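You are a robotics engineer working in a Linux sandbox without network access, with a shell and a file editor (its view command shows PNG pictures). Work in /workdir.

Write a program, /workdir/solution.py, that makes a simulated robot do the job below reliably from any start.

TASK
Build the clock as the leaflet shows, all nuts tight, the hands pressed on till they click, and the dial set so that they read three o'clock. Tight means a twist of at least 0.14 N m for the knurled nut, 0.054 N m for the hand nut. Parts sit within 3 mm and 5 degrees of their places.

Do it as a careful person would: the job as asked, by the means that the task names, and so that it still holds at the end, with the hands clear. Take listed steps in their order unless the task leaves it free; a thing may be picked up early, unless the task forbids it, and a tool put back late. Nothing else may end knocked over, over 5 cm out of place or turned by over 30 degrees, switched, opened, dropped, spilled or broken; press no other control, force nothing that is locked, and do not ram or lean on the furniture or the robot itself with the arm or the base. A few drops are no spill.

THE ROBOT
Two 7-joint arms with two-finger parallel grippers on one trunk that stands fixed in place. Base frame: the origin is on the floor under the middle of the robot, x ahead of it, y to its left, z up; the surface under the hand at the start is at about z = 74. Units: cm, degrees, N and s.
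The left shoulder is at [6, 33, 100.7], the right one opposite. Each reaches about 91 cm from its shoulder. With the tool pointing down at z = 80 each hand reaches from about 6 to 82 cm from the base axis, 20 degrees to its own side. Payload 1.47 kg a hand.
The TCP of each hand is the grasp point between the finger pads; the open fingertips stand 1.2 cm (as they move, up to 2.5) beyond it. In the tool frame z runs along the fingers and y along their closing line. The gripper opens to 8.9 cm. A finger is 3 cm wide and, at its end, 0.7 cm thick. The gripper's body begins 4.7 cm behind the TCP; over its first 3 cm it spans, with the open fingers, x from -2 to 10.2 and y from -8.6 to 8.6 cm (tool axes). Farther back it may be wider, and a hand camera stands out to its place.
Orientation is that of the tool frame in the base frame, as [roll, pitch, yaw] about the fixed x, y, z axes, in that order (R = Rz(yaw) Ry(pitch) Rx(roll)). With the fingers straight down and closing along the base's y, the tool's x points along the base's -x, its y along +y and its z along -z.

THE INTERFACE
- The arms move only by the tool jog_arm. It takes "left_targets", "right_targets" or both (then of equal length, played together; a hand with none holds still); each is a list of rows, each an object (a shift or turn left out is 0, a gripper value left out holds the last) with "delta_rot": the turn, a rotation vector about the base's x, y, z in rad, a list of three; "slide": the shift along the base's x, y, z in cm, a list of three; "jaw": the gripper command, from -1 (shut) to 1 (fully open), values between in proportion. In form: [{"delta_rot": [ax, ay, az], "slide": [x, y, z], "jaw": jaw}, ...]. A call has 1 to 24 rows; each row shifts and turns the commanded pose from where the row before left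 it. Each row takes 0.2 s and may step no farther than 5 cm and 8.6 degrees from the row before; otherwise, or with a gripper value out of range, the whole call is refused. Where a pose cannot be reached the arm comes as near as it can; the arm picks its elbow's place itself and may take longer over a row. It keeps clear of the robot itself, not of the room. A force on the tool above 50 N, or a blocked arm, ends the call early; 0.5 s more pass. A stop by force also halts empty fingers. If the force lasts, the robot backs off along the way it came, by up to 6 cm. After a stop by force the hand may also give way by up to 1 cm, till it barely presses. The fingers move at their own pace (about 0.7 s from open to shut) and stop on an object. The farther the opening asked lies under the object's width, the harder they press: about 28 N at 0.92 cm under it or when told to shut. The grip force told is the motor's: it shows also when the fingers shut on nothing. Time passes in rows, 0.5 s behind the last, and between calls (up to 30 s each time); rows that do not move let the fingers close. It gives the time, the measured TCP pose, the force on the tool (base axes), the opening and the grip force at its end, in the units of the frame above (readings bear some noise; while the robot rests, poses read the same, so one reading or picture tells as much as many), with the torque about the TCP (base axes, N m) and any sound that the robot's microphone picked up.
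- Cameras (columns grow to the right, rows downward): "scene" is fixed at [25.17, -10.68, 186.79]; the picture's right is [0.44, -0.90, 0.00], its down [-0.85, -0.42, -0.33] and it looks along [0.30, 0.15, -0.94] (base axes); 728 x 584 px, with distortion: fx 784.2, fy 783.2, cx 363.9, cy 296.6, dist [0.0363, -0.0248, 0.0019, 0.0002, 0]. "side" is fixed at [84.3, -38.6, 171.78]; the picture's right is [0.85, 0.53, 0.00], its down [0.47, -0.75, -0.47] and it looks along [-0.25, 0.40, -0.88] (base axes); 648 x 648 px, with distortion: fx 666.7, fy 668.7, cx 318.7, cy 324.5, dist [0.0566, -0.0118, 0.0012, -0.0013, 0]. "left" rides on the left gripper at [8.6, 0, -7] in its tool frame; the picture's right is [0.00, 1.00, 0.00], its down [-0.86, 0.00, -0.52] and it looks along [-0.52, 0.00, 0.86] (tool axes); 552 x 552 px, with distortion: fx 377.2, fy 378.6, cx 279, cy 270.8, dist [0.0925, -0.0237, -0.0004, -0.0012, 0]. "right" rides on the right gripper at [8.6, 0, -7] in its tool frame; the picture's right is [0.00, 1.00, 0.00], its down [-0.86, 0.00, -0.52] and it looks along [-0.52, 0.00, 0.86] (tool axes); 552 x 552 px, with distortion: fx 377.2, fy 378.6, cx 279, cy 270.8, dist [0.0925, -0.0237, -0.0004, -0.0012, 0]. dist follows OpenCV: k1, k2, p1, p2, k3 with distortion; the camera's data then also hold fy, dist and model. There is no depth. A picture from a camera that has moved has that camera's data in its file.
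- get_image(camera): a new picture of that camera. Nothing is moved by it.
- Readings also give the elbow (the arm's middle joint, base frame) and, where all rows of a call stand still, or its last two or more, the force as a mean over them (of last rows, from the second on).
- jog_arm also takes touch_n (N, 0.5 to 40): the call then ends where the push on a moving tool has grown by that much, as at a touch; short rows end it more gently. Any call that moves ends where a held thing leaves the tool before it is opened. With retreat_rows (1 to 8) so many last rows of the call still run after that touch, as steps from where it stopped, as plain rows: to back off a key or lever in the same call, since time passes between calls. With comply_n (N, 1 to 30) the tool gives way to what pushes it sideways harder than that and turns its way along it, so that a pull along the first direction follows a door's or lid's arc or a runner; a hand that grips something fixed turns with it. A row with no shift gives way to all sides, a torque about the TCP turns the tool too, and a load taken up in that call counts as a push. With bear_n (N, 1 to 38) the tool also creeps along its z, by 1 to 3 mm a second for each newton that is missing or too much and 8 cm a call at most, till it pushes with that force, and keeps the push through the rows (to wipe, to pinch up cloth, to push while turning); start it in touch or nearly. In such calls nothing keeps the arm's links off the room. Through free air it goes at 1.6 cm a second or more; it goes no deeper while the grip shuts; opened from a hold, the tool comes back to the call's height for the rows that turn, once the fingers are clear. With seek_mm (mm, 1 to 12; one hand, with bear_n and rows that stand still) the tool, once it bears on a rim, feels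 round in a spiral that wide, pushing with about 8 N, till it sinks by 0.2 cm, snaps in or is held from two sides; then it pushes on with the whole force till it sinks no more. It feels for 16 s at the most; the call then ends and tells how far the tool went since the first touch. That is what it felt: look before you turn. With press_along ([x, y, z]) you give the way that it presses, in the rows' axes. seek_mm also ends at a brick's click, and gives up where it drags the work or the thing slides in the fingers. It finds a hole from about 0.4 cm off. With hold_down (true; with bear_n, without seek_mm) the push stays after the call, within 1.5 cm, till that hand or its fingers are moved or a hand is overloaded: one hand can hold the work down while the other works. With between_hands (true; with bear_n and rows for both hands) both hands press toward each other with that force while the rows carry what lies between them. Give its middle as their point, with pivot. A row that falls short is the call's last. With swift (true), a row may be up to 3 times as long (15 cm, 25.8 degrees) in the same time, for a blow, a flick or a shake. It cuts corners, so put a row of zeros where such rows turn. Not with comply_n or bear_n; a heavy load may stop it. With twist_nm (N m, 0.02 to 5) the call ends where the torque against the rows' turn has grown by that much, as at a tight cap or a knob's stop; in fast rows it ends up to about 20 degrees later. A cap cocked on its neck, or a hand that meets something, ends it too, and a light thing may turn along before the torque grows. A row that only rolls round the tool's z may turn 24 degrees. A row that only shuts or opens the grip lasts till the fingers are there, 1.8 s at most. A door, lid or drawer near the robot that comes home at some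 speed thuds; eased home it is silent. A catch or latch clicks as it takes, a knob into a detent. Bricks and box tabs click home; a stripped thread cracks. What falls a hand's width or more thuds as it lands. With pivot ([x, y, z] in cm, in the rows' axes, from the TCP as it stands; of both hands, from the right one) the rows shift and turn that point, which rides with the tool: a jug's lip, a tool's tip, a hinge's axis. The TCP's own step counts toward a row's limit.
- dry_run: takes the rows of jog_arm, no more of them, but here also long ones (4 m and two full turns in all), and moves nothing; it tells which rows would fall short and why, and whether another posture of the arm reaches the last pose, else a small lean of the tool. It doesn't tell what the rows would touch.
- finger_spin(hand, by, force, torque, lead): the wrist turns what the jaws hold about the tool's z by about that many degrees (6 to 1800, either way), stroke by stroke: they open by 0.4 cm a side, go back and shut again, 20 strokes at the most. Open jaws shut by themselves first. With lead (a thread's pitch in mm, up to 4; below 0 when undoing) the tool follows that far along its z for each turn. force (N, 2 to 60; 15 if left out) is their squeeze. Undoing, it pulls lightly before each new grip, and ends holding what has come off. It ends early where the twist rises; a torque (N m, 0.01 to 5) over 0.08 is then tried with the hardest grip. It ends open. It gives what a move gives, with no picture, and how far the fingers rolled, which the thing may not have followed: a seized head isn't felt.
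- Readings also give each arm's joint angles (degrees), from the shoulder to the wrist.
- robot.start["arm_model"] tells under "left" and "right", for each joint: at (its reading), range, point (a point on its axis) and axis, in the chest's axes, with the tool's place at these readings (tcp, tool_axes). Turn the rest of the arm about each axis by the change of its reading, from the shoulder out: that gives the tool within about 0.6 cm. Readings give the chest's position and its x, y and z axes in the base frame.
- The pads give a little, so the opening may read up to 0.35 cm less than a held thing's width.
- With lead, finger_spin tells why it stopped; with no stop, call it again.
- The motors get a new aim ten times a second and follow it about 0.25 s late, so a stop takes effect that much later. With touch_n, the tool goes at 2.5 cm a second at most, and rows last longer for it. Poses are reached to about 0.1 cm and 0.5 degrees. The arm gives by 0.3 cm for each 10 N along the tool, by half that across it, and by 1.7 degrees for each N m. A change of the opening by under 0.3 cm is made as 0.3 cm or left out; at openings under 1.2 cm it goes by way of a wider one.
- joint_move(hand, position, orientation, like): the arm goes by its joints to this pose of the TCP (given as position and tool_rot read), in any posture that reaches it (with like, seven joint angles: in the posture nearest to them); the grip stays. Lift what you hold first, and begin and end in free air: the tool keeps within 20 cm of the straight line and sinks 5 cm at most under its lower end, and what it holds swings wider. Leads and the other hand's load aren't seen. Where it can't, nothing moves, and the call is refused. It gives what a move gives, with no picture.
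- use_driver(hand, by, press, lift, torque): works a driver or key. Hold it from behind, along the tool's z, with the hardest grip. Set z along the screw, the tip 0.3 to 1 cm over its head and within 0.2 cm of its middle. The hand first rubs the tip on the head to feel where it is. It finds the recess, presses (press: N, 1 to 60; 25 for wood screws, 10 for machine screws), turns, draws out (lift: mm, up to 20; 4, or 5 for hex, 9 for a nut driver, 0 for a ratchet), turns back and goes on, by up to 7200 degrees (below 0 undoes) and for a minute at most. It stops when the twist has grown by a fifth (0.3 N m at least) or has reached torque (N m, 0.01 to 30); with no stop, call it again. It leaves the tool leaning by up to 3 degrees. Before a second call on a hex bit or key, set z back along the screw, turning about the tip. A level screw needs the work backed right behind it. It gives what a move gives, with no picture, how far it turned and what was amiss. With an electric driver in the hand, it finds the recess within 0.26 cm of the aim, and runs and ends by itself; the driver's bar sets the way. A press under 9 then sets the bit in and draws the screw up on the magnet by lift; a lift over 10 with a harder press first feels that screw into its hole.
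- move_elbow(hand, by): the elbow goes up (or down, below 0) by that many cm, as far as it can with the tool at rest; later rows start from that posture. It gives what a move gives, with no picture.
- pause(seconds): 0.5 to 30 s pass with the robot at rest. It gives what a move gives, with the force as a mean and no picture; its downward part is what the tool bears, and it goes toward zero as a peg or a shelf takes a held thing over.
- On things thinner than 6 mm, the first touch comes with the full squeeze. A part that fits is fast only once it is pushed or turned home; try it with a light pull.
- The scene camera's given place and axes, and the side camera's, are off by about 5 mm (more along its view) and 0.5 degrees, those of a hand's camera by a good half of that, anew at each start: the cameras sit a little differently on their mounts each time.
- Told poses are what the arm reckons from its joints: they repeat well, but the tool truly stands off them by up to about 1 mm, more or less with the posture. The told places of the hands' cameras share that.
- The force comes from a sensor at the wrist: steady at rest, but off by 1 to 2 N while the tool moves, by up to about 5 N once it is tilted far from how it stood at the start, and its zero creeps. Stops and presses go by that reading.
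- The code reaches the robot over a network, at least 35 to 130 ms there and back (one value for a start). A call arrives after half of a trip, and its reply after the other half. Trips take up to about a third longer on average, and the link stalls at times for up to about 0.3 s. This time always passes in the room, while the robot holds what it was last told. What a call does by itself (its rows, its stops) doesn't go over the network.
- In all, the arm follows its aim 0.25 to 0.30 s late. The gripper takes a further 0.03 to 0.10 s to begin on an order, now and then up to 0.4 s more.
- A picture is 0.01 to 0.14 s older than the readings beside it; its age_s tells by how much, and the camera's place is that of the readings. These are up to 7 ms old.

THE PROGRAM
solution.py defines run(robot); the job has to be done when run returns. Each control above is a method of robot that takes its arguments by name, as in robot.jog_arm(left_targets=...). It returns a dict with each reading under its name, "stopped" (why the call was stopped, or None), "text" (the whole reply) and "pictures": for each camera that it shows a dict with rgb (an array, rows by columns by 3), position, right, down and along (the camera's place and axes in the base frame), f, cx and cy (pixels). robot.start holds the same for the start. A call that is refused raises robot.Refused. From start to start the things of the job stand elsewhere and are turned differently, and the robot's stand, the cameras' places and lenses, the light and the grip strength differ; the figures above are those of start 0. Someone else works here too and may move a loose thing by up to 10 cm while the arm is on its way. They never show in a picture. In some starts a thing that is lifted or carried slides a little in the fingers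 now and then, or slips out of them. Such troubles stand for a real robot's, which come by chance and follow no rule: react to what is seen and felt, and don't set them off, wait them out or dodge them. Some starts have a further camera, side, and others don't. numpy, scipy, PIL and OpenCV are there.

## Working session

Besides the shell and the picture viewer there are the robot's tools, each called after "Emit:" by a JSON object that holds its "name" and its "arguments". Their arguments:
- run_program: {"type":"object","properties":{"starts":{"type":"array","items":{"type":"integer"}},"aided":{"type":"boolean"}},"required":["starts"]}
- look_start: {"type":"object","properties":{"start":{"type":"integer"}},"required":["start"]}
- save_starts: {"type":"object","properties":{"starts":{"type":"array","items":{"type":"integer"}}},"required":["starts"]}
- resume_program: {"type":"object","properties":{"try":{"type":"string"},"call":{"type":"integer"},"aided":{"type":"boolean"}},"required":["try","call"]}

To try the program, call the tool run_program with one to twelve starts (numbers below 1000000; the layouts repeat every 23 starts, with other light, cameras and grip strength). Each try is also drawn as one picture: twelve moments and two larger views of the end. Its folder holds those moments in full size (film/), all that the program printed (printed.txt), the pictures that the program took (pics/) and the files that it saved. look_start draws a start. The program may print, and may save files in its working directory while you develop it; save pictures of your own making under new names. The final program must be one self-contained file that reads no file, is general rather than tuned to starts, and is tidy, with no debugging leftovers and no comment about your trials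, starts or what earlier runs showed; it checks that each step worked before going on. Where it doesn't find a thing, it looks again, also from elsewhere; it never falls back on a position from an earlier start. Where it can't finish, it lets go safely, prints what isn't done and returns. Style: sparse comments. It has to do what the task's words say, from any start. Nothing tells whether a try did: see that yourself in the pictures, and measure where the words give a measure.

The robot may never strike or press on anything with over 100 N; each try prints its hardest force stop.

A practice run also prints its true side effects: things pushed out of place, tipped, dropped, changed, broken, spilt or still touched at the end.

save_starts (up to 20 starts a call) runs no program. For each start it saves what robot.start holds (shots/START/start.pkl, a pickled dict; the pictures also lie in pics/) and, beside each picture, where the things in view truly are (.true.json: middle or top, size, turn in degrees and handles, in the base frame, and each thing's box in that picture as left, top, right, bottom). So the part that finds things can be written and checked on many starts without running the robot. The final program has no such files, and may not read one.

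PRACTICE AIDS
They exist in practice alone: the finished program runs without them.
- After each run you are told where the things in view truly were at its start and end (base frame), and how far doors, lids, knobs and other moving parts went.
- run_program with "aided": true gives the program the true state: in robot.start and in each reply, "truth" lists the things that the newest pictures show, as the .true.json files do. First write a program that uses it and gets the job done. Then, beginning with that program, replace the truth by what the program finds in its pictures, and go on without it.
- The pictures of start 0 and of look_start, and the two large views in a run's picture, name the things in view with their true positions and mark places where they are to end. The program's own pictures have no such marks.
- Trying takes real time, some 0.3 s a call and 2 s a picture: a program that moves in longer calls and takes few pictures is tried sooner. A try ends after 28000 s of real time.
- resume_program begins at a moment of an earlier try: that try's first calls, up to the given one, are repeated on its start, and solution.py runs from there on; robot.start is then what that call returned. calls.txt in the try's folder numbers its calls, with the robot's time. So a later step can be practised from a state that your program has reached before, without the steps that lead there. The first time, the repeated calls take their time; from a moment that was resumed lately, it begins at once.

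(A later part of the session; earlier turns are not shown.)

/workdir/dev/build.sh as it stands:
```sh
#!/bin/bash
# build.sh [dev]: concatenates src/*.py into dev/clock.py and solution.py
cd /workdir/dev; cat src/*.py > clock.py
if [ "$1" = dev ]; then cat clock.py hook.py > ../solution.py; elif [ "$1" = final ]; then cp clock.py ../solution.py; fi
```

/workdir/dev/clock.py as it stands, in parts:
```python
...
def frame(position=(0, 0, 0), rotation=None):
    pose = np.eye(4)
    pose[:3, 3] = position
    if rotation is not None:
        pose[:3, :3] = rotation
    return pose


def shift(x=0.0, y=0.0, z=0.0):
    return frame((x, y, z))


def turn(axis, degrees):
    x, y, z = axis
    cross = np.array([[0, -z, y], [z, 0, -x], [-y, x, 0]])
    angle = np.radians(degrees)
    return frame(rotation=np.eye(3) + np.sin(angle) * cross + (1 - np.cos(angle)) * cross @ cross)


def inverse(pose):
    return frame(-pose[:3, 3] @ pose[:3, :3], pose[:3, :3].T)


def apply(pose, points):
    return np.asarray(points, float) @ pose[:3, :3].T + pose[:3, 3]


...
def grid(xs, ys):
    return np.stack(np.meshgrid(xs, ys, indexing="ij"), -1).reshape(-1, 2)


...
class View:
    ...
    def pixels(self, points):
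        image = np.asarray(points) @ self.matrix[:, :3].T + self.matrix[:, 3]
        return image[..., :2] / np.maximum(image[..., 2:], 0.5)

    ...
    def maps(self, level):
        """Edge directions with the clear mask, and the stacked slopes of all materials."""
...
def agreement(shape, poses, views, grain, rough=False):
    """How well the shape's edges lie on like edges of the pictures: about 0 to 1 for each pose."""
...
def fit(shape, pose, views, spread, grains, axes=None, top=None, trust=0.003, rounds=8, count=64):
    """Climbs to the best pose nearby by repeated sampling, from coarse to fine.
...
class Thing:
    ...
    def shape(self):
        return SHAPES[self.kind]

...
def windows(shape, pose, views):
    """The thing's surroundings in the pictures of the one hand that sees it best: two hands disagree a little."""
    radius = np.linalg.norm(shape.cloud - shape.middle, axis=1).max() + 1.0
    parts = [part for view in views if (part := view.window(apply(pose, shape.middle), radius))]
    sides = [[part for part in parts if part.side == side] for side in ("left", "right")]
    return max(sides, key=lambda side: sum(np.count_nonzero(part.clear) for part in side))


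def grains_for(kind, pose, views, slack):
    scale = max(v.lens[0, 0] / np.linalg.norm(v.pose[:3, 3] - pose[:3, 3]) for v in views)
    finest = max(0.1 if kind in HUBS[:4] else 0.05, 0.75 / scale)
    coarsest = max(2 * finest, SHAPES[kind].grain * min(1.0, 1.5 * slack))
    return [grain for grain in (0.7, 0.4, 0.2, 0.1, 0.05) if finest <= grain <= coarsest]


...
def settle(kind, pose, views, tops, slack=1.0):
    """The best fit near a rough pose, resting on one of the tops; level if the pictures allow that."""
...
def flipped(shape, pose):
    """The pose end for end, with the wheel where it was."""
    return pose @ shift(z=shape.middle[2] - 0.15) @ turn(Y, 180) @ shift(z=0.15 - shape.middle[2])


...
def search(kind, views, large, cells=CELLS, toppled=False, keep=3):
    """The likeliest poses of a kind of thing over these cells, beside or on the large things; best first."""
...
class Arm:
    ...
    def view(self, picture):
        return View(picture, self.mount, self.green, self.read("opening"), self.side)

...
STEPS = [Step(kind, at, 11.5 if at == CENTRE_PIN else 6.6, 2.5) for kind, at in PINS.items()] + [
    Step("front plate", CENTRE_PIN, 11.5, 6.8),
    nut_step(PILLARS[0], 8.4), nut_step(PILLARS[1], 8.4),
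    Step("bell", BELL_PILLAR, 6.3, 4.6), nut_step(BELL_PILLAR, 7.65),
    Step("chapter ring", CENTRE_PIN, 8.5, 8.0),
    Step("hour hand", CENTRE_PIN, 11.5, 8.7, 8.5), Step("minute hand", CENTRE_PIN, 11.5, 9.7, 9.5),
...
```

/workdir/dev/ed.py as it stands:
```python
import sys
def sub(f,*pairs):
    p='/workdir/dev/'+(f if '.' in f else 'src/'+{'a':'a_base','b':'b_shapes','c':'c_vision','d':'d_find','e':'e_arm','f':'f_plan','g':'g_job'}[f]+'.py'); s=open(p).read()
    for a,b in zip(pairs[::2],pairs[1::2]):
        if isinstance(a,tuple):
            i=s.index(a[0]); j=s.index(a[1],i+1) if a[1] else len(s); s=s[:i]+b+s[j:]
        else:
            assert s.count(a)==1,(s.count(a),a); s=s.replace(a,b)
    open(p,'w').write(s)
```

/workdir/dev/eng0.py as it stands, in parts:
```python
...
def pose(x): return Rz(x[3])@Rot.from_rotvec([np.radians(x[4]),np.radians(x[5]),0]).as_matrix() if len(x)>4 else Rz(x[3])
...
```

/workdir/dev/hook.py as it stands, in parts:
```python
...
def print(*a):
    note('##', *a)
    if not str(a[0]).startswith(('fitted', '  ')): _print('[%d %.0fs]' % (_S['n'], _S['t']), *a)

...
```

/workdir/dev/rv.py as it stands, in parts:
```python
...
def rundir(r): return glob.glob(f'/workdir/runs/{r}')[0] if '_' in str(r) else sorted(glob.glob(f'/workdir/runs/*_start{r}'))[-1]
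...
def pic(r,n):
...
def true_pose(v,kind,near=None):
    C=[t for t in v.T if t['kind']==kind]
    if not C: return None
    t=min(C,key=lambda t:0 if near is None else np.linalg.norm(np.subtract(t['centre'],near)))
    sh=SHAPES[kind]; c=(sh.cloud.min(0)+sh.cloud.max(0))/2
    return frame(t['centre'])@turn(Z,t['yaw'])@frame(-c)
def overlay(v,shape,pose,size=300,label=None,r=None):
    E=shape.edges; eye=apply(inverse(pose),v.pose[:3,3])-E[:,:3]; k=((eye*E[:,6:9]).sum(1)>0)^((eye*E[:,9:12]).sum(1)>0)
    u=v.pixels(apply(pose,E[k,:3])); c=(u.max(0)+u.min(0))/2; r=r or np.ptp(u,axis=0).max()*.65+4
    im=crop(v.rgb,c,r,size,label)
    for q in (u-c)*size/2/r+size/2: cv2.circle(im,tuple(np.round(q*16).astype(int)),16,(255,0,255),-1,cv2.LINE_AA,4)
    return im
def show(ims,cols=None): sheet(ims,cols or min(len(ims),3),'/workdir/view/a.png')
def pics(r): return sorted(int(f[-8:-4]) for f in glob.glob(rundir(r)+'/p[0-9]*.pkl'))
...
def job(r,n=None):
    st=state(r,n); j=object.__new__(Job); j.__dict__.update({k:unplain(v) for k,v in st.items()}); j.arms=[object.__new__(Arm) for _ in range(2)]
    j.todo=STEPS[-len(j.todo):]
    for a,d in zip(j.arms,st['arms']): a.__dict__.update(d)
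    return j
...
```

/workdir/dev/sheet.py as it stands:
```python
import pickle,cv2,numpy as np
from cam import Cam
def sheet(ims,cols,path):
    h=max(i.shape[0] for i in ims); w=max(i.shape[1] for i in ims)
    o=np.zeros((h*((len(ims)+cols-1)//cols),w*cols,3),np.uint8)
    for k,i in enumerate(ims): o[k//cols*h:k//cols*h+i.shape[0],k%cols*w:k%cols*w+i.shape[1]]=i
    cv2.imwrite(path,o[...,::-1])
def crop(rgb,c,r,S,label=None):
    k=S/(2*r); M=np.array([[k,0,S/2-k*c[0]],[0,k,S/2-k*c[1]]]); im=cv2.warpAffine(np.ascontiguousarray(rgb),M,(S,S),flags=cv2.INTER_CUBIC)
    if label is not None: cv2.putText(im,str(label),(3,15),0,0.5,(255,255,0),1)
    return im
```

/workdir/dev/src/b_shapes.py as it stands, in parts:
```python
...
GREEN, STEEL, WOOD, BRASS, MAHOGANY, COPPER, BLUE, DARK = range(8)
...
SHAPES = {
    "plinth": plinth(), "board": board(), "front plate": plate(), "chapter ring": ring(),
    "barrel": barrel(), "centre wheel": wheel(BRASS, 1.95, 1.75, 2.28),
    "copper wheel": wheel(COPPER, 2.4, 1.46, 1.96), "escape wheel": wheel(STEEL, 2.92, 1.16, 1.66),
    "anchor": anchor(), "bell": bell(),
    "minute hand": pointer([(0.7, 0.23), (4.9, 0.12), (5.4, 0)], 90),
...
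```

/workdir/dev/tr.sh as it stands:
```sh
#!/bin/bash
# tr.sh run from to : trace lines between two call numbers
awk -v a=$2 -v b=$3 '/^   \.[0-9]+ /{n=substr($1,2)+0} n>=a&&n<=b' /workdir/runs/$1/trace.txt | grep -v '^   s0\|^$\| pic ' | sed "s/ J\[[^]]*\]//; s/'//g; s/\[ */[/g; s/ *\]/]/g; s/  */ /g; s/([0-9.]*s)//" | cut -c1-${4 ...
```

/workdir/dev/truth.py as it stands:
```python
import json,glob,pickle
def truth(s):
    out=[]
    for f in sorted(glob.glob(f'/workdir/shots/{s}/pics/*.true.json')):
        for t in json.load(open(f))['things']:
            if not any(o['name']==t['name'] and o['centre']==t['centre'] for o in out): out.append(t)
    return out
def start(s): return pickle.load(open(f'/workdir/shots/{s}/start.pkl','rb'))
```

View /workdir/view/a.png

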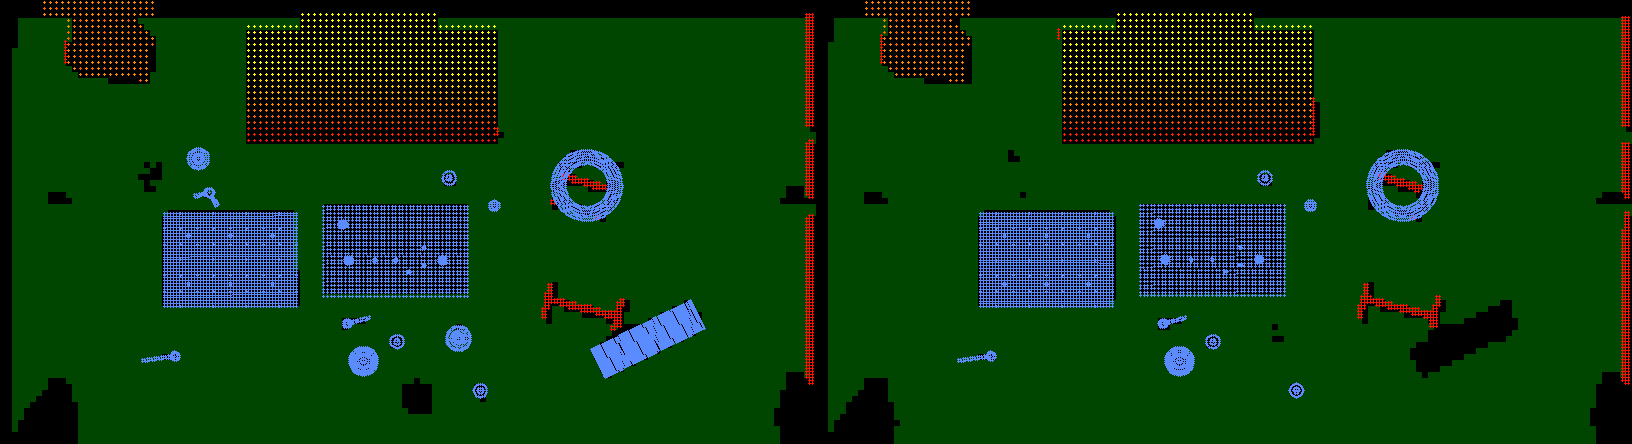

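```bash
cd /workdir/dev; ./tr.sh 014_start48 406 412 | grep -v '^ \.'; grep -A14 '^survey' ../runs/014_start48/trace.txt | grep copper | cut -c1-100; cat > q.py <<'EOF'
from rv import *
N=[n for n in pics(48) if 98<n<135][:12]; V=[pic(48,n) for n in N]; sh=SHAPES['copper wheel']
P=frame([42.9,-6.9,74]); W=windows(sh,P,V); ims=[]
A=settle('copper wheel',P,V,[74]); B=settle('copper wheel',flipped(sh,P),V,[74]); print(A.score,B.score,B.pose[:3,3])
for v in V:
    w=windows(sh,P,[v])
    if w and w[0].clear.mean()>150:
        print(v.side,[agreement(sh,Q[None],w,g).round(2) for Q in (A.pose,B.pose) for g in (.1,.2)]); ims+=[overlay(v,sh,A.pose,270),overlay(v,sh,B.pose,270)]
n=[n for n in pics(48) if 406<n<413]; ims+=[cv2.resize(pic(48,k).rgb,(270,270)) for k in n]
show(ims,6)
EOF
python q.py
```

```text
track_plinth: moved 0.01 s0.39 plinth at [57.72 3.44 73.9] y-90 t0 | err [0.12 -0.06 -0.05] y0.1 true tilt 0 foot 74.0
inspect: s0.52 dz -0.07 yaw -179.6 front plate at [56.19 3.43 80.64] y91 t0 | err [0.09 -0.07 -0.11] y0.6 true tilt 0 foot 80.8
## fitted the front plate
=== knurled nut (call 406, 677s, cpu 56)
plan_pick: cost 0.0 right pitch 0
plan_pick: cost 0.0 right pitch 0
plan_pick: cost 0.0 right pitch 0
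track: True s0.79 knurled nut at [69.77 -5.26 74.] y0 t0 | err [0.07 0.04 0.] y0.0 true tilt 0 foot 74.0
track: False s0.52 knurled nut at [70.16 -9.96 75.48] y102 t114 | err [0.38 0.4 0.64] y0.0 true tilt 0 foot 74.0
plan_pick: cost inf None pitch None
## setback: the knurled nut cannot be grasped where it lies
   s0.68 copper wheel at [43.07 -7.03 74.  ] y0 t0 | err [ 0.18 -0.13  0.  ] y0.0 true tilt 0 foot 7
   s0.59 copper wheel at [43.06 -7.05 78.23] y-25 t177 | err [ 0.2  -0.04  0.03] y0.0 true tilt 0 fo
   s0.69 copper wheel at [43.09 -7.04 74.  ] y0 t0 | err [ 0.2  -0.14  0.  ] y0.0 true tilt 0 foot 7
   s0.59 copper wheel at [43.13 -7.1  78.23] y111 t177 | err [0.14 0.02 0.03] y0.0 true tilt 0 foot 
   s0.68 copper wheel at [43.14 -7.09 74.  ] y0 t0 | err [ 0.14 -0.09  0.  ] y0.0 true tilt 0 foot 7
0.6805611791363925 0.5858879105924314 [43.09 -7.03 78.22]
left [array([0.35]), array([0.45]), array([0.41]), array([0.47])]
right [array([0.58]), array([0.57]), array([0.5]), array([0.54])]
right [array([0.76]), array([0.73]), array([0.65]), array([0.68])]
```

View /workdir/view/a.png

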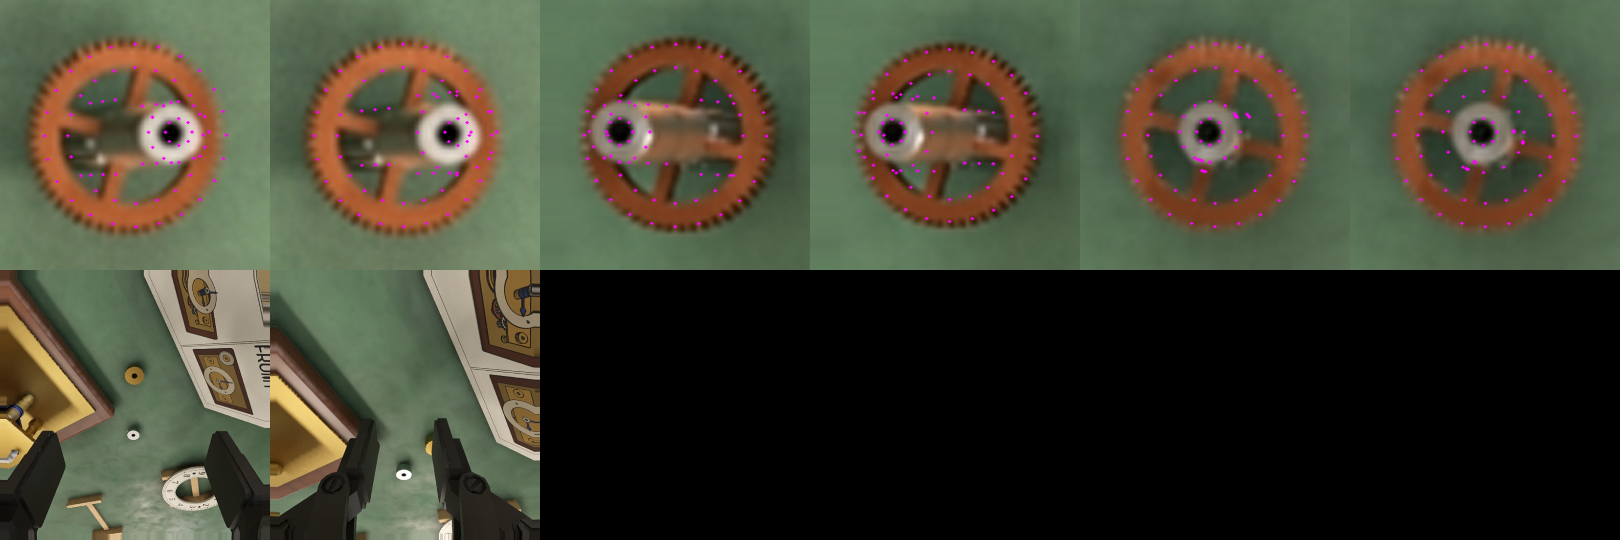

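```bash
cd /workdir/runs; grep '^   \.\(57[0-7]\|5[0-4]\) ' 014_start50/trace.txt | grep -v pic | cut -c1-130; grep -h 'joint' 014_start46/trace.txt | awk 'NR>14&&NR<30' | cut -c1-110; cd ../dev; python - <<'EOF'
from rv import *
j=job(50); print(np.degrees(j.arms[0].limits).T)
EOF
```

```text
   .50 74s jog_a l5  p[62.5   1.49 83.4 ] F[-0.3  0.  -0.4] w2.12 J[26, 40, 2, 83, 8, 54, -67]  
   .51 76s jog_a l5  p[62.5   1.53 91.63] F[-0.2  0.  -0.5] w4.52 J[26, 35, 2, 77, 7, 65, -66]  
   .53 78s jog_a l5  p[61.81  1.89 96.89] F[-0.7 -0.4 -0.2] w4.52 J[25, 32, 2, 74, 6, 72, -65]  
   .54 80s joint l0  p[68.57 19.64 97.07] F[-0.8 -0.1 -0.3] w4.52 J[12, 35, 0, 67, 0, 77, -3]  
   .571 890s jog_a l7  p[37.31 12.81 80.97] F[-0.6 -0.2 -1. ] w1.40 J[30, -2, 3, 149, -4, 32, -80]  
   .573 893s jog_a l10  p[37.25 12.84 97.03] F[-0.7  0.2 -0.8] w1.40 J[31, -19, 3, 136, -1, 63, -82]  
   .574 895s joint l0  p[ 50.52   4.26 100.17] F[-1.1 -0.1 -2.3] w0.00 J[29, 12, 5, 96, -2, 74, -24] STOP stopped (left hand): the
   .575 896s joint l0  p[44.89 -2.96 96.98] F[-0.8 -0.3 -0.8] w0.00 J[44, 13, -1, 100, -2, 69, -16]  
   .576 899s jog_a l10  p[44.94 -2.93 80.9 ] F[-0.3 -0.2 -1. ] w0.00 J[43, 24, 0, 112, -3, 45, -15]  
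   .29 43s joint l0  p[64.21 54.2  96.99] F[0.2 0.2 0.3] w8.88 J[-19, 30, -2, 75, 1, 74, -5]  
   .41 60s joint l0  p[56.15  9.79 96.93] F[ 0.3  0.2 -0.8] w1.25 J[24, 16, 1, 97, 0, 68, 109]  
   .54 83s joint l0  p[41.8  37.46 97.  ] F[ 0.6 -0.2  0. ] w4.47 J[-7, -21, 0, 138, 0, 64, -7]  
   .66 98s joint l0  p[56.19  6.27 97.04] F[ 0.2 -0.3 -0.3] w1.25 J[27, 19, 1, 92, 0, 69, -82]  
   .81 124s joint l0  p[44.05 13.01 97.04] F[ 0.6 -0.5  0.3] w4.53 J[27, -8, 0, 125, 0, 63, -2]  
   .93 140s joint l0  p[54.17  4.06 96.99] F[ 0.1 -0.2 -0.3] w1.25 J[30, 18, 1, 94, 0, 69, -69]  
   .106 161s joint l0  p[64.22 29.07 97.01] F[ 0.  -0.2  0.3] w4.53 J[4, 22, -1, 87, 0, 71, 4]  
   .118 176s joint l0  p[55.21  1.76 96.99] F[ 0.2 -0.3 -0.4] w1.25 J[32, 22, 1, 88, 0, 70, -28]  
   .131 198s joint l0  p[67.03 52.33 97.03] F[0.2 0.  0.1] w4.53 J[-17, 36, 0, 66, 0, 78, -23]  
   .143 214s joint l0  p[58.23  1.55 96.95] F[ 0.1 -0.3  0. ] w1.25 J[30, 28, 1, 79, -1, 73, 17]  
   .156 235s joint l0  p[62.14  2.13 97.02] F[ 0.  -0.1  0. ] w4.53 J[30, 27, 0, 83, -4, 61, 21]  
   .168 251s joint l0  p[55.71  6.36 96.98] F[-0.2  0.2 -2.9] w1.27 J[31, 12, -1, 105, -6, 55, 32]  
   .182 275s joint l0  p[69.25 23.2  96.99] F[-0.2 -0.1  0.2] w4.47 J[8, 35, 1, 67, -1, 77, -81]  
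   .194 289s joint l0  p[56.07 -1.56 97.05] F[-0.2 -0.4  0.2] w2.12 J[35, 28, -1, 79, 0, 73, -66]  
   .207 308s joint l0  p[38.21 43.02 99.53] F[-0.1 -0.2  0.4] w4.45 J[-22, -51, -1, 163, 17, 40, -33]  
[[-175. -116. -175.   -3. -175.  -95. -175.]
 [ 175.  118.  175.  181.  175.  178.  175.]]
```

```bash
cd /workdir/dev; python - <<'EOF'
from ed import sub
sub('c',"def camera_mount(",'''def slide_between(shape, in_hand, before, after):
    """How far a held part has sunk in the fingers between two pictures, and how alike it looks in them."""
    samples = shape.edges[shape.edges[:, 8] >= 0]
    eye = apply(inverse(before.tool @ in_hand), before.pose[:3, 3]) - samples[:, :3]
    samples = samples[((eye * samples[:, 6:9]).sum(1) > 0) ^ ((eye * samples[:, 9:12]).sum(1) > 0)]
    points, weights = apply(in_hand, samples[:, :3]), np.where(samples[:, 12] == DARK, 3, 1) * samples[:, 13]
    around = grid(np.arange(-3, 4), np.arange(-3, 4))

    def pattern(view, sunk):
        where = view.pixels(apply(view.tool, points) - sunk * Z)[:, None] + around
        edges = cv2.remap(view.maps(0)[0], where.astype(np.float32), None, cv2.INTER_LINEAR) / 127 - 1.008
        return edges[..., :2] * (edges[..., 2:] > 0.8) * np.sqrt(weights)[:, None, None]

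    reference, slides = pattern(before, 0), np.arange(-0.2, 1.2, 0.025)
    likeness = [np.sum(reference * now) / np.sqrt(np.sum(reference ** 2) * np.sum(now ** 2) + 1e-6)
                for now in (pattern(after, sunk) for sunk in slides)]
    return float(slides[np.argmax(likeness)]), float(max(likeness))


def camera_mount(''')
EOF
./build.sh; cat > q.py <<'EOF'
from rv import *
import re
R={}
for r in (46,48,50,51,52,58):
    n=None
    for l in open(rundir(r)+'/trace.txt'):
        if m:=re.match(r'   \.(\d+) pic',l): n=int(m[1])
        if m:=re.match(r'gauge.*lean [\d.]+ (.*) at \[(.*?)\] y(\S+) t(\d+)',l):
            k=m[1]; ref=pic(r,n); P=frame(np.array(m[2].split(),float))@turn(Z,float(m[3])); ih=inverse(ref.tool)@P; ok=int(m[4])<3; z0=None
            e=re.search(r'err \[(.*?)\]',l); z0=float(e[1].split()[2])
        if l.startswith('recheck') and ok:
            e=re.search(r'err \[(.*?)\]',l); s,a=slide_between(SHAPES[k],ih,ref,pic(r,n))
            t=float(e[1].split()[2])-z0 if e else np.nan
            R.setdefault(k,[]).append('%.2f/%.0f%s'%(s,100*a,'(%.2f)'%t if abs(t)>.25 else ''))
for k in R: print(k,' '.join(R[k]).replace('0.00/','/').replace('-/','/').replace('0.','.'))
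EOF
OMP_NUM_THREADS=1 python q.py
```

```text
barrel /97 /83 /80 /94 /84 .57/60(.55) .57/61(.52) .57/61(.59) .57/59(.57) .57/61(.51) .55/62(.51) .57/64(.60) /97 /77 /73 /95 /76 /75 /95 /77 /73 /91 /76 /75
centre wheel /95 /85 /86 /95 /86 /86 /93 /85 /85 -.08/66 .05/67 /95 /88 /88 /94 /87 /87 /97 /81 /82
copper wheel /98 /91 /89 /97 /88 /90 /99 /93 /93 /96 /86 /87 /95 /80 /79 /95 /88 /90
escape wheel /96 /89 /87 /91 /64 /64 /96 /92 /91 /95 /86 /86 /96 /82 /83 /98 /88 /87
anchor /92 /89 /85 /93 /88 /86 /97 /93 /98 /95 /91 /99 /90 /90 /88 /82 /81
front plate /95 /83 /84 /97 /97 .47/90(.39) .47/90(.48) .47/87(.42) .47/87(.38) .47/71(.46) .47/72(.46) .45/84(.43) .45/86(.45) /95 /91 /92 /98 /88 /88
knurled nut /98 /92 /72 /100 /96 /92 /100 /97 /99 /98 /96 /98 /98 /85 /97 /93 /86 /100 /98 /99 /100 /93 /94 /99 /95 /94 /100 /95 /98 /98 /99 /96 /96 /99 /99
bell /81 /70 /75 /83 -.03/48 /65 /84 /71 /88 /86 /67 /91
chapter ring /96 /96 /96 /96 /93 /94
hour hand /93 /84 /83 /95 /84 /97 /90 /90
minute hand /93 /85 /82 .02/96 /96 /88 /90
hand nut /99 /98 /99 /99 /94 /100 /97 /97
```

```bash
cd /workdir/dev; cat > q.py <<'EOF'
from rv import *
import re
def plain(sh):
    s=copy(sh); s.edges=sh.edges.copy(); s.edges[:,14]=1; return s
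R={}
for r in (46,48,50,51,52,58):
    n=None; i=0; last=None
    for l in open(rundir(r)+'/trace.txt'):
        if m:=re.match(r'   \.(\d+) pic',l): n=int(m[1])
        if l.startswith('## fitted'):
            v=pic(r,n); PL=true_pose(v,'plinth')
            for j,tag in ((i,'on'),(i+1,'off')):
                if j>=len(STEPS) or PL is None: continue
                st=STEPS[j]; G=PL@shift(*st.at,st.rest); o=[]
                for sh in (SHAPES[st.kind],plain(SHAPES[st.kind])):
                    W=windows(sh,G,[v])
                    if not W: continue
                    P,s=fit(sh,G,W,(.1,.1,.2,0,0,sh.period and 2),grains_for(st.kind,G,W,.6)); o.append('%.0f'%(100*s))
                R.setdefault((st.kind,tag),[]).append('/'.join(o))
            i+=1
for k in R: print(k,' '.join(R[k]))
EOF
OMP_NUM_THREADS=1 python q.py
```

```text
('barrel', 'on') 42/53 40/52 39/59 39/53 40/51 37/57
('centre wheel', 'off') 4/-4 6/-1 1/2 4/-1 4/-1 5/0
('centre wheel', 'on') 22/32 22/28 20/34 31/26 23/36 20/33
('copper wheel', 'off') 1/2 2/8 1/6 15/16 -0/-0 2/5
('copper wheel', 'on') 58/47 62/52 58/49 59/47 59/49 56/48
('escape wheel', 'off') 2/4 2/1 7/1 8/5 2/4 2/6
('escape wheel', 'on') 48/47 47/46 45/42 49/47 46/45 45/47
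('anchor', 'off') 4/11 4/13 3/12 5/15 3/6 5/16
('anchor', 'on') 69/67 66/64 67/65 68/66 71/69
('front plate', 'off') 12/22 15/22 11/18 12/14 5/8
('front plate', 'on') 55/66 52/58 57/70 51/71
('knurled nut', 'off') 10/10 4/9 6/10 8/7  6/4  5/14 4/6  7/13
('knurled nut', 'on') 37/47 45/55 67/80 56/57 39/44 59/70 51/66 64/77 65/74 42/51
('bell', 'off') 12/27 9/18 2/26 12/21
('bell', 'on') 33/45 32/46 32/46
('chapter ring', 'off') 3/15 9/10
('chapter ring', 'on') 74/85 27/35
('hour hand', 'off') 5/12 6/13
('hour hand', 'on') 71/69 66/67
('minute hand', 'off') 24/6 17/4
('minute hand', 'on') 65/62 65/62
('hand nut', 'off') 8/16 6/27
('hand nut', 'on') 61/74 62/71
```

```bash
cd /workdir/dev; wc -l src/*.py; cat src/a_base.py src/b_shapes.py
```

```text
   80 src/a_base.py
  296 src/b_shapes.py
  242 src/c_vision.py
  281 src/d_find.py
  162 src/e_arm.py
   82 src/f_plan.py
  448 src/g_job.py
 1591 total
"""Builds the clock kit: finds each part with the hand cameras, fits it, and checks it.

Units are cm, degrees and N. Poses are 4x4 matrices; a part's origin is the middle of its foot.
"""
from copy import copy
from dataclasses import dataclass
from functools import cached_property

import cv2
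import numpy as np
from scipy.optimize import linear_sum_assignment
from scipy.spatial import ConvexHull, cKDTree
from scipy.spatial.transform import Rotation

TABLE = 74.0
X, Y, Z = np.eye(3)


# ---------------------------------------------------------------- poses

def frame(position=(0, 0, 0), rotation=None):
    pose = np.eye(4)
    pose[:3, 3] = position
    if rotation is not None:
        pose[:3, :3] = rotation
    return pose


def shift(x=0.0, y=0.0, z=0.0):
    return frame((x, y, z))


def turn(axis, degrees):
    x, y, z = axis
    cross = np.array([[0, -z, y], [z, 0, -x], [-y, x, 0]])
    angle = np.radians(degrees)
    return frame(rotation=np.eye(3) + np.sin(angle) * cross + (1 - np.cos(angle)) * cross @ cross)


def inverse(pose):
    return frame(-pose[:3, 3] @ pose[:3, :3], pose[:3, :3].T)


def apply(pose, points):
    return np.asarray(points, float) @ pose[:3, :3].T + pose[:3, 3]


def heading(pose):
    return np.degrees(np.arctan2(pose[1, 0] - pose[0, 1], pose[0, 0] + pose[1, 1]))


def tilt(pose):
    return np.degrees(np.arccos(np.clip(pose[2, 2], -1, 1)))


def wrap(degrees, period=360):
    return (degrees + period / 2) % period - period / 2


def apart(a, b):
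    return float(np.linalg.norm(a[:3, 3] - b[:3, 3]))


def rotation_between(a, b):
    return Rotation.from_matrix(b[:3, :3] @ a[:3, :3].T).as_rotvec()


def aimed(yaw, pitch=0.0):
    """The tool pointing down with its camera toward yaw; pitch lifts the camera's side."""
    return turn(Z, yaw) @ turn(Y, -pitch) @ turn(X, 180)


def grid(xs, ys):
    return np.stack(np.meshgrid(xs, ys, indexing="ij"), -1).reshape(-1, 2)


def span(low, high, step):
    return np.linspace(low, high, max(2, int(np.ceil((high - low) / step)) + 1))


# ---------------------------------------------------------------- shapes

GREEN, STEEL, WOOD, BRASS, MAHOGANY, COPPER, BLUE, DARK = range(8)


class Shape:
    """Edge samples by which a thing is recognised, and surface points that the hand must miss.

    An edge shows when just one of its two faces is turned to the camera. It is judged by the
    change of material across it and, with the share given as shading, by its direction.
    """

    def __init__(self, colour, middle, radius, period=0, grain=0.2):
        self.colour, self.middle, self.radius = colour, np.array(middle, float), radius
        self.period, self.grain, self.reversible = period, grain, False
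        self.edges = np.zeros((0, 15), np.float32)
        self.cloud = np.zeros((0, 3))

    @cached_property
    def hull(self):
        return self.cloud[ConvexHull(self.cloud).vertices]

    @cached_property
    def few_edges(self):
        """For a rough search: every other sample, but all those of round walls."""
        wall = self.edges[:, 5] != 0
        rest = self.edges[~wall][::2].copy()
        rest[:, 13] *= 2
        return np.vstack([self.edges[wall], rest])

    def edge(self, points, tangent, face, other, colour, weight, shading=0.5):
        columns = [np.broadcast_to(c, points.shape) for c in (points, tangent, face, other)]
        extra = np.tile([colour, weight / len(points), shading], (len(points), 1))
        self.edges = np.vstack([self.edges, np.hstack(columns + [extra])]).astype(np.float32)

    def border(self, points, tangent, face, colour, weight, shading=0.5, sideways=False):
        """The edge of a flat face; with sideways, also as it shows when the face is seen edge on."""
        self.edge(points, tangent, Z * face, 0, colour, weight, shading)
        if sideways:
            side = np.cross(tangent, Z * face)
            self.edge(points, tangent, Z * face, 0.55 * side + 0.83 * Z * face, colour, weight, shading)

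    def rim(self, radius, z, colour, weight=1.0, at=(0, 0), face=1, inner=False, count=20, **manner):
        out = spokes(count)
        tangent = np.cross(Z, out) * face * (-1 if inner else 1)
        self.border(out * radius + [*at, z], tangent, face, colour, weight, **manner)

    def outline(self, corners, z, colour, weight=1.0, step=0.5, face=1, closed=True, **manner):
        corners = np.c_[np.array(corners, float), np.full(len(corners), z)]
        sides = list(zip(corners, np.roll(corners, -1, 0)))[:None if closed else -1]
        total = sum(np.linalg.norm(b - a) for a, b in sides)
        for a, b in sides:
            length = np.linalg.norm(b - a)
            count = max(1, round(length / step))
            along = (np.arange(count)[:, None] + 0.5) / count
            self.border(a + along * (b - a), (b - a) / length * face, face, colour, weight * length / total, **manner)

    def wall(self, radius, heights, colour, weight=1.0, at=(0, 0), count=14):
        for z in heights:
            self.edge(spokes(count) * radius + [*at, z], -Z, spokes(count, 0.5), spokes(count, -0.5),
                      colour, weight * count / 2 / len(heights))

    def horizon(self, profile, colour, weight=1.0, count=20):
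        """The line on a polished dome below which it mirrors the table."""
        out = spokes(count)
        normals = [(out * rise - Z * run) / np.hypot(run, rise) for run, rise in np.diff(profile, axis=0)]
        mirrors = [2 * normal[:, 2:] * normal - 0.8 * Z for normal in normals]
        for (radius, z), above, below in zip(profile[1:], mirrors[1:], mirrors):
            self.edge(out * radius + Z * z, np.cross(Z, out), above, below, colour, weight)

    def tube(self, radius, bottom, top, at=(0, 0), inner=0.0):
        rings = [(radius, z) for z in span(bottom, top, 0.4)]
        rings += [(r, top) for r in np.arange(inner, radius - 0.2, 0.45)]
        self.cloud = np.vstack([self.cloud] + [spokes(int(r * 18) + 1) * r + [*at, z] for r, z in rings])

    def slab(self, xs, ys, top, step=0.4, pose=np.eye(4)):
        points = grid(span(*xs, step), span(*ys, step))
        self.cloud = np.vstack([self.cloud, apply(pose, np.c_[points, np.full(len(points), top)])])


def spokes(count, phase=0.0):
    angle = (np.arange(count) + phase) * 2 * np.pi / count
    return np.c_[np.cos(angle), np.sin(angle), np.zeros(count)]


def rectangle(x, y):
    return [(-x, -y), (x, -y), (x, y), (-x, y)]


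def mirrored(side):
    return [(x, -y) for x, y in side] + [(x, y) for x, y in side[::-1] if y]


def add_hub(shape, above, below, pinion=0.615):
    shape.rim(0.615, 4.2, STEEL, 0.8, count=12, sideways=True)
    shape.rim(0.27, 4.2, DARK, 0.8, count=8)
    shape.wall(0.615, span(above + 0.3, 3.9, 0.7), STEEL, 0.8 if below else 0.3)
    shape.rim(pinion, 0.03, STEEL, 0.6, face=-1, count=12, sideways=True)
    shape.rim(0.27, 0, DARK, 0.5, face=-1, count=8)
    if below:
        shape.wall(pinion, span(0.3, below - 0.6, 0.7), STEEL, 0.45 * (below - 0.6))
    shape.tube(0.615, 0, 4.2)
    shape.tube(pinion, 0, below, inner=pinion)


def wheel(colour, top, inner, outer):
    shape = Shape(colour, (0, 0, top), outer + 0.08)
    add_hub(shape, top, top - 0.3, pinion=0.82)
    for z, face in ((top, 1), (top - 0.3, -1)):
        shape.rim(outer, z, colour, 1.2, face=face, count=24, shading=0.2, sideways=True)
        shape.rim(inner, z, colour, 0.8, face=face, inner=True)
    shape.tube(outer + 0.08, top - 0.3, top)
    return shape


def barrel():
    shape = Shape(BRASS, (0, 0, 1.4), 2.85)
    add_hub(shape, 1.4, 0)
    shape.rim(2.17, 1.4, BRASS, 1.0, count=24, shading=1)
    shape.rim(2.79, 0.58, BRASS, 2.0, count=28, shading=0.2, sideways=True)
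    shape.rim(2.79, 0.28, BRASS, 2.0, face=-1, count=28, shading=0.2, sideways=True)
    shape.tube(2.85, 0.28, 0.6, inner=2.3)
    shape.tube(2.15, 0.6, 1.4)
    return shape


def anchor():
    shape = Shape(BLUE, (0, -0.2, 2.4), 2.6, period=360)
    add_hub(shape, 2.95, 2.65)
    for side in (-1, 1):
        arm = turn(Z, -90 + side * 53.6)
        corners = apply(arm, [(x, y, 0) for x, y in mirrored([(0.8, 0.25), (2.32, 0.25), (2.57, 0)])])
        shape.outline(corners[:, :2], 2.95, BLUE, 0.9, 0.35, closed=False, sideways=True)
        shape.outline(corners[:, :2], 2.65, BLUE, 0.9, 0.35, face=-1, closed=False, sideways=True)
        for z in (2.65, 2.95):
            shape.slab((0.6, 2.5), (-0.25, 0.25), z, pose=arm)
    shape.rim(0.79, 2.95, BLUE, 0.4, count=12, sideways=True)
    shape.rim(0.79, 2.65, BLUE, 0.4, face=-1, count=12, sideways=True)
    shape.tube(0.79, 2.65, 2.95, inner=0.79)
    return shape


def knob(colour, radius, height, hole, period=0):
    shape = Shape(colour, (0, 0, height / 2), radius, period)
    for z, face in ((height, 1), (0, -1)):
        shape.rim(radius, z, colour, 1.2, face=face, count=16, sideways=True)
        shape.rim(hole, z, DARK, 0.8, face=face, count=8)
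    shape.wall(radius, (0.3 * height, 0.7 * height), colour, 0.3)
    shape.tube(radius, 0, height)
    shape.reversible = not period
    return shape


def pointer(side, yaw):
    shape = knob(BLUE, 0.72, 1.0, 0.27, period=360)
    corners = apply(turn(Z, yaw), [(x, y, 0) for x, y in mirrored(side)])[:, :2]
    shape.outline(corners, 0.2, BLUE, 2.5, 0.35, closed=False)
    shape.outline(corners, 0, BLUE, 2.5, 0.35, face=-1, closed=False)
    for z in (0, 0.2):
        shape.slab((0.7, side[-1][0]), (-0.2, 0.2), z, pose=turn(Z, yaw))
    shape.radius = side[-1][0]
    return shape


def bell():
    shape = Shape(STEEL, (0, 0, 1.0), 2.35)
    angles = np.radians(np.linspace(0, 80, 10))
    shape.horizon(np.c_[np.cos(angles), np.sin(angles)] ** 0.7 * (2.45, 1.82), STEEL, 1.5)
    shape.rim(0.33, 1.8, DARK, 1.0, count=12)
    shape.rim(2.3, 0, STEEL, 1.0, face=-1)
    for radius, bottom, top in ((2.35, 0, 0.6), (1.9, 0.6, 1.2), (1.3, 1.2, 1.8)):
        shape.tube(radius, bottom, top, inner=max(0.0, 2 * radius - 2.6))
    return shape


PEGS = [(4.55, 1.2), (-4.55, -1.2)]
PILLARS = [(7.81, -1.5), (-7.81, -1.5)]
BELL_PILLAR = (-8.81, 4.51)
CENTRE_PIN = (0, -1.5)
PINS = {"barrel": (-3.51, -1.5), "centre wheel": CENTRE_PIN, "copper wheel": (2.2, -3.5),
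        "escape wheel": (4.7, -2.41), "anchor": (4.7, 0.51)}


def plate():
    shape = Shape(BRASS, (0, 0, 0.4), 9.6, period=180, grain=0.4)
    shape.outline(rectangle(9.2, 2.69), 0.4, BRASS, 3.0, 0.7)
    shape.rim(0.7, 1.7, BRASS, 0.4, count=12)
    shape.rim(0.32, 1.7, DARK, 0.5, count=8)
    for x, _ in PILLARS:
        shape.rim(0.36, 0.4, BRASS, 0.25, at=(x, 0), inner=True, count=8)
    for peg in PEGS:
        shape.rim(0.44, 1.2, BRASS, 0.15, at=peg, count=8)
        shape.tube(0.44, 0.4, 1.7, at=peg)
    shape.slab((-9.2, 9.2), (-2.7, 2.7), 0.4)
    shape.slab((-9.2, 9.2), (-2.7, 2.7), 0, step=20)
    shape.tube(0.7, 0.4, 1.7)
    return shape


def ring():
    shape = Shape(STEEL, (0, 0, 0.3), 5.85, period=360, grain=0.4)
    shape.rim(5.82, 0.3, STEEL, 1.5, count=48)
    shape.rim(3.58, 0.3, STEEL, 1.0, inner=True, count=32)
    for peg in PEGS:
        shape.rim(0.24, 0.3, DARK, 0.35, at=peg, count=8)
    shape.tube(5.85, 0, 0.3, inner=3.6)
    return shape


def plinth():
    shape = Shape(BRASS, (0, 0, 2.45), 14.2, period=360, grain=0.7)
    shape.outline(rectangle(9.965, 6.069), 2.45, BRASS, 4.0, 0.6)
    shape.slab((-12, 12), (-7.5, 7.5), 2.45, step=0.6)
    shape.slab((-12, 12), (-7.5, 7.5), 0, step=3)
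    for at, shoulder in ((PILLARS[0], 6.8), (PILLARS[1], 6.8), (BELL_PILLAR, 6.1)):
        shape.rim(0.7, shoulder, BRASS, 0.2, at, count=10)
        shape.wall(0.54, (3.8, 4.6, 5.4), BRASS, 0.15, at)
        shape.wall(0.29, (shoulder + 0.7, shoulder + 1.2), STEEL, 0.15, at)
        shape.tube(0.7, 2.5, shoulder, at)
        shape.tube(0.3, shoulder, shoulder + 1.6, at)
    for at in PINS.values():
        shape.tube(0.24, 2.5, 11.5 if at == CENTRE_PIN else 6.6, at)
    return shape


def board():
    shape = Shape(WOOD, (0, 0, 1.0), 13.5, period=180, grain=0.7)
    shape.outline(rectangle(11, 7.8), 1.0, WOOD, 1.0, 0.8)
    shape.slab((-11, 11), (-7.8, 7.8), 1.0, step=0.5)
    shape.slab((-11, 11), (-7.8, 7.8), 0, step=3)
    for peg in grid((-7, 0, 7), (-4, 4)):
        shape.tube(0.2, 1.0, 2.4, peg)
    return shape


SHAPES = {
    "plinth": plinth(), "board": board(), "front plate": plate(), "chapter ring": ring(),
    "barrel": barrel(), "centre wheel": wheel(BRASS, 1.95, 1.75, 2.28),
    "copper wheel": wheel(COPPER, 2.4, 1.46, 1.96), "escape wheel": wheel(STEEL, 2.92, 1.16, 1.66),
    "anchor": anchor(), "bell": bell(),
    "minute hand": pointer([(0.7, 0.23), (4.9, 0.12), (5.4, 0)], 90),
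    "hour hand": pointer([(0.7, 0.18), (2.25, 0.18), (2.66, 0.56), (3.8, 0)], 0),
    "knurled nut": knob(BRASS, 1.09, 1.2, 0.32), "hand nut": knob(STEEL, 0.85, 1.08, 0.27),
}


# ---------------------------------------------------------------- the gripper

OPEN = 8.89


def tip(opening):
    """How far the fingertips stand beyond the TCP."""
    return np.sqrt(5.5 ** 2 - (opening / 2 - 0.9) ** 2) - 3.03


def finger_boxes(opening):
    """Corners (low, high) in the tool frame."""
    end, face = tip(opening), opening / 2
    one = np.array([[(-1.58, face, end - 3.9), (1.58, face + 0.71, end)],
                    [(-0.9, face + 0.7, end - 3.9), (0.9, face + 1.35, end - 0.9)],
                    [(-1.9, face + 0.3, end - 5.2), (1.9, face + 2.4, end - 3.2)],
                    [(-1.9, face + 0.2, -4.7), (1.9, max(5.2, face + 4.1), end - 4.6)]])
    other = one.copy()
    other[:, :, 1] = -one[:, ::-1, 1]
    return np.vstack([one, other])


BODY_BOXES = np.array([[(-2.2, -5.5, -7.7), (2.2, 5.5, -4.7)],
                       [(2.0, -2.3, -10.5), (10.6, 2.3, -4.7)],
                       [(-5.2, -5.5, -14.0), (4.5, 5.5, -7.7)],
                       [(-5.5, -5.5, -27.0), (5.5, 5.5, -14.0)]])
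PALM_BOX = np.array([[(-2.2, -5.5, -6.0), (2.4, 5.5, -4.1)]])


def corners_of(boxes):
    picks = np.array([[i >> 2, i >> 1 & 1, i & 1] for i in range(8)])
    return boxes[:, picks, np.arange(3)]


def open_fingers():
    """The outline that the open fingers show to the hand's own camera."""
    shape = Shape(DARK, (0, 0, 0), 5.0)
    face = OPEN / 2
    lines = [((1.585, face + 0.704, -0.2), (1.585, face + 0.704, 0.77), 12),
             ((1.435, face + 0.6, 1.12), (1.435, face + 0.3, 1.12), 4),
             ((1.1, face, 1.051), (-1.1, face, 1.051), 14),
             ((-1.451, face, 0.65), (-1.451, face, -2.15), 20)]
    for side in (1, -1):
        for a, b, count in lines:
            points = np.linspace(a, b, count) * [1, side, 1]
            along = (points[-1] - points[0]) / np.linalg.norm(points[-1] - points[0])
            shape.edge(points, along * side, -Z, 0, DARK, count)
    return shape
```

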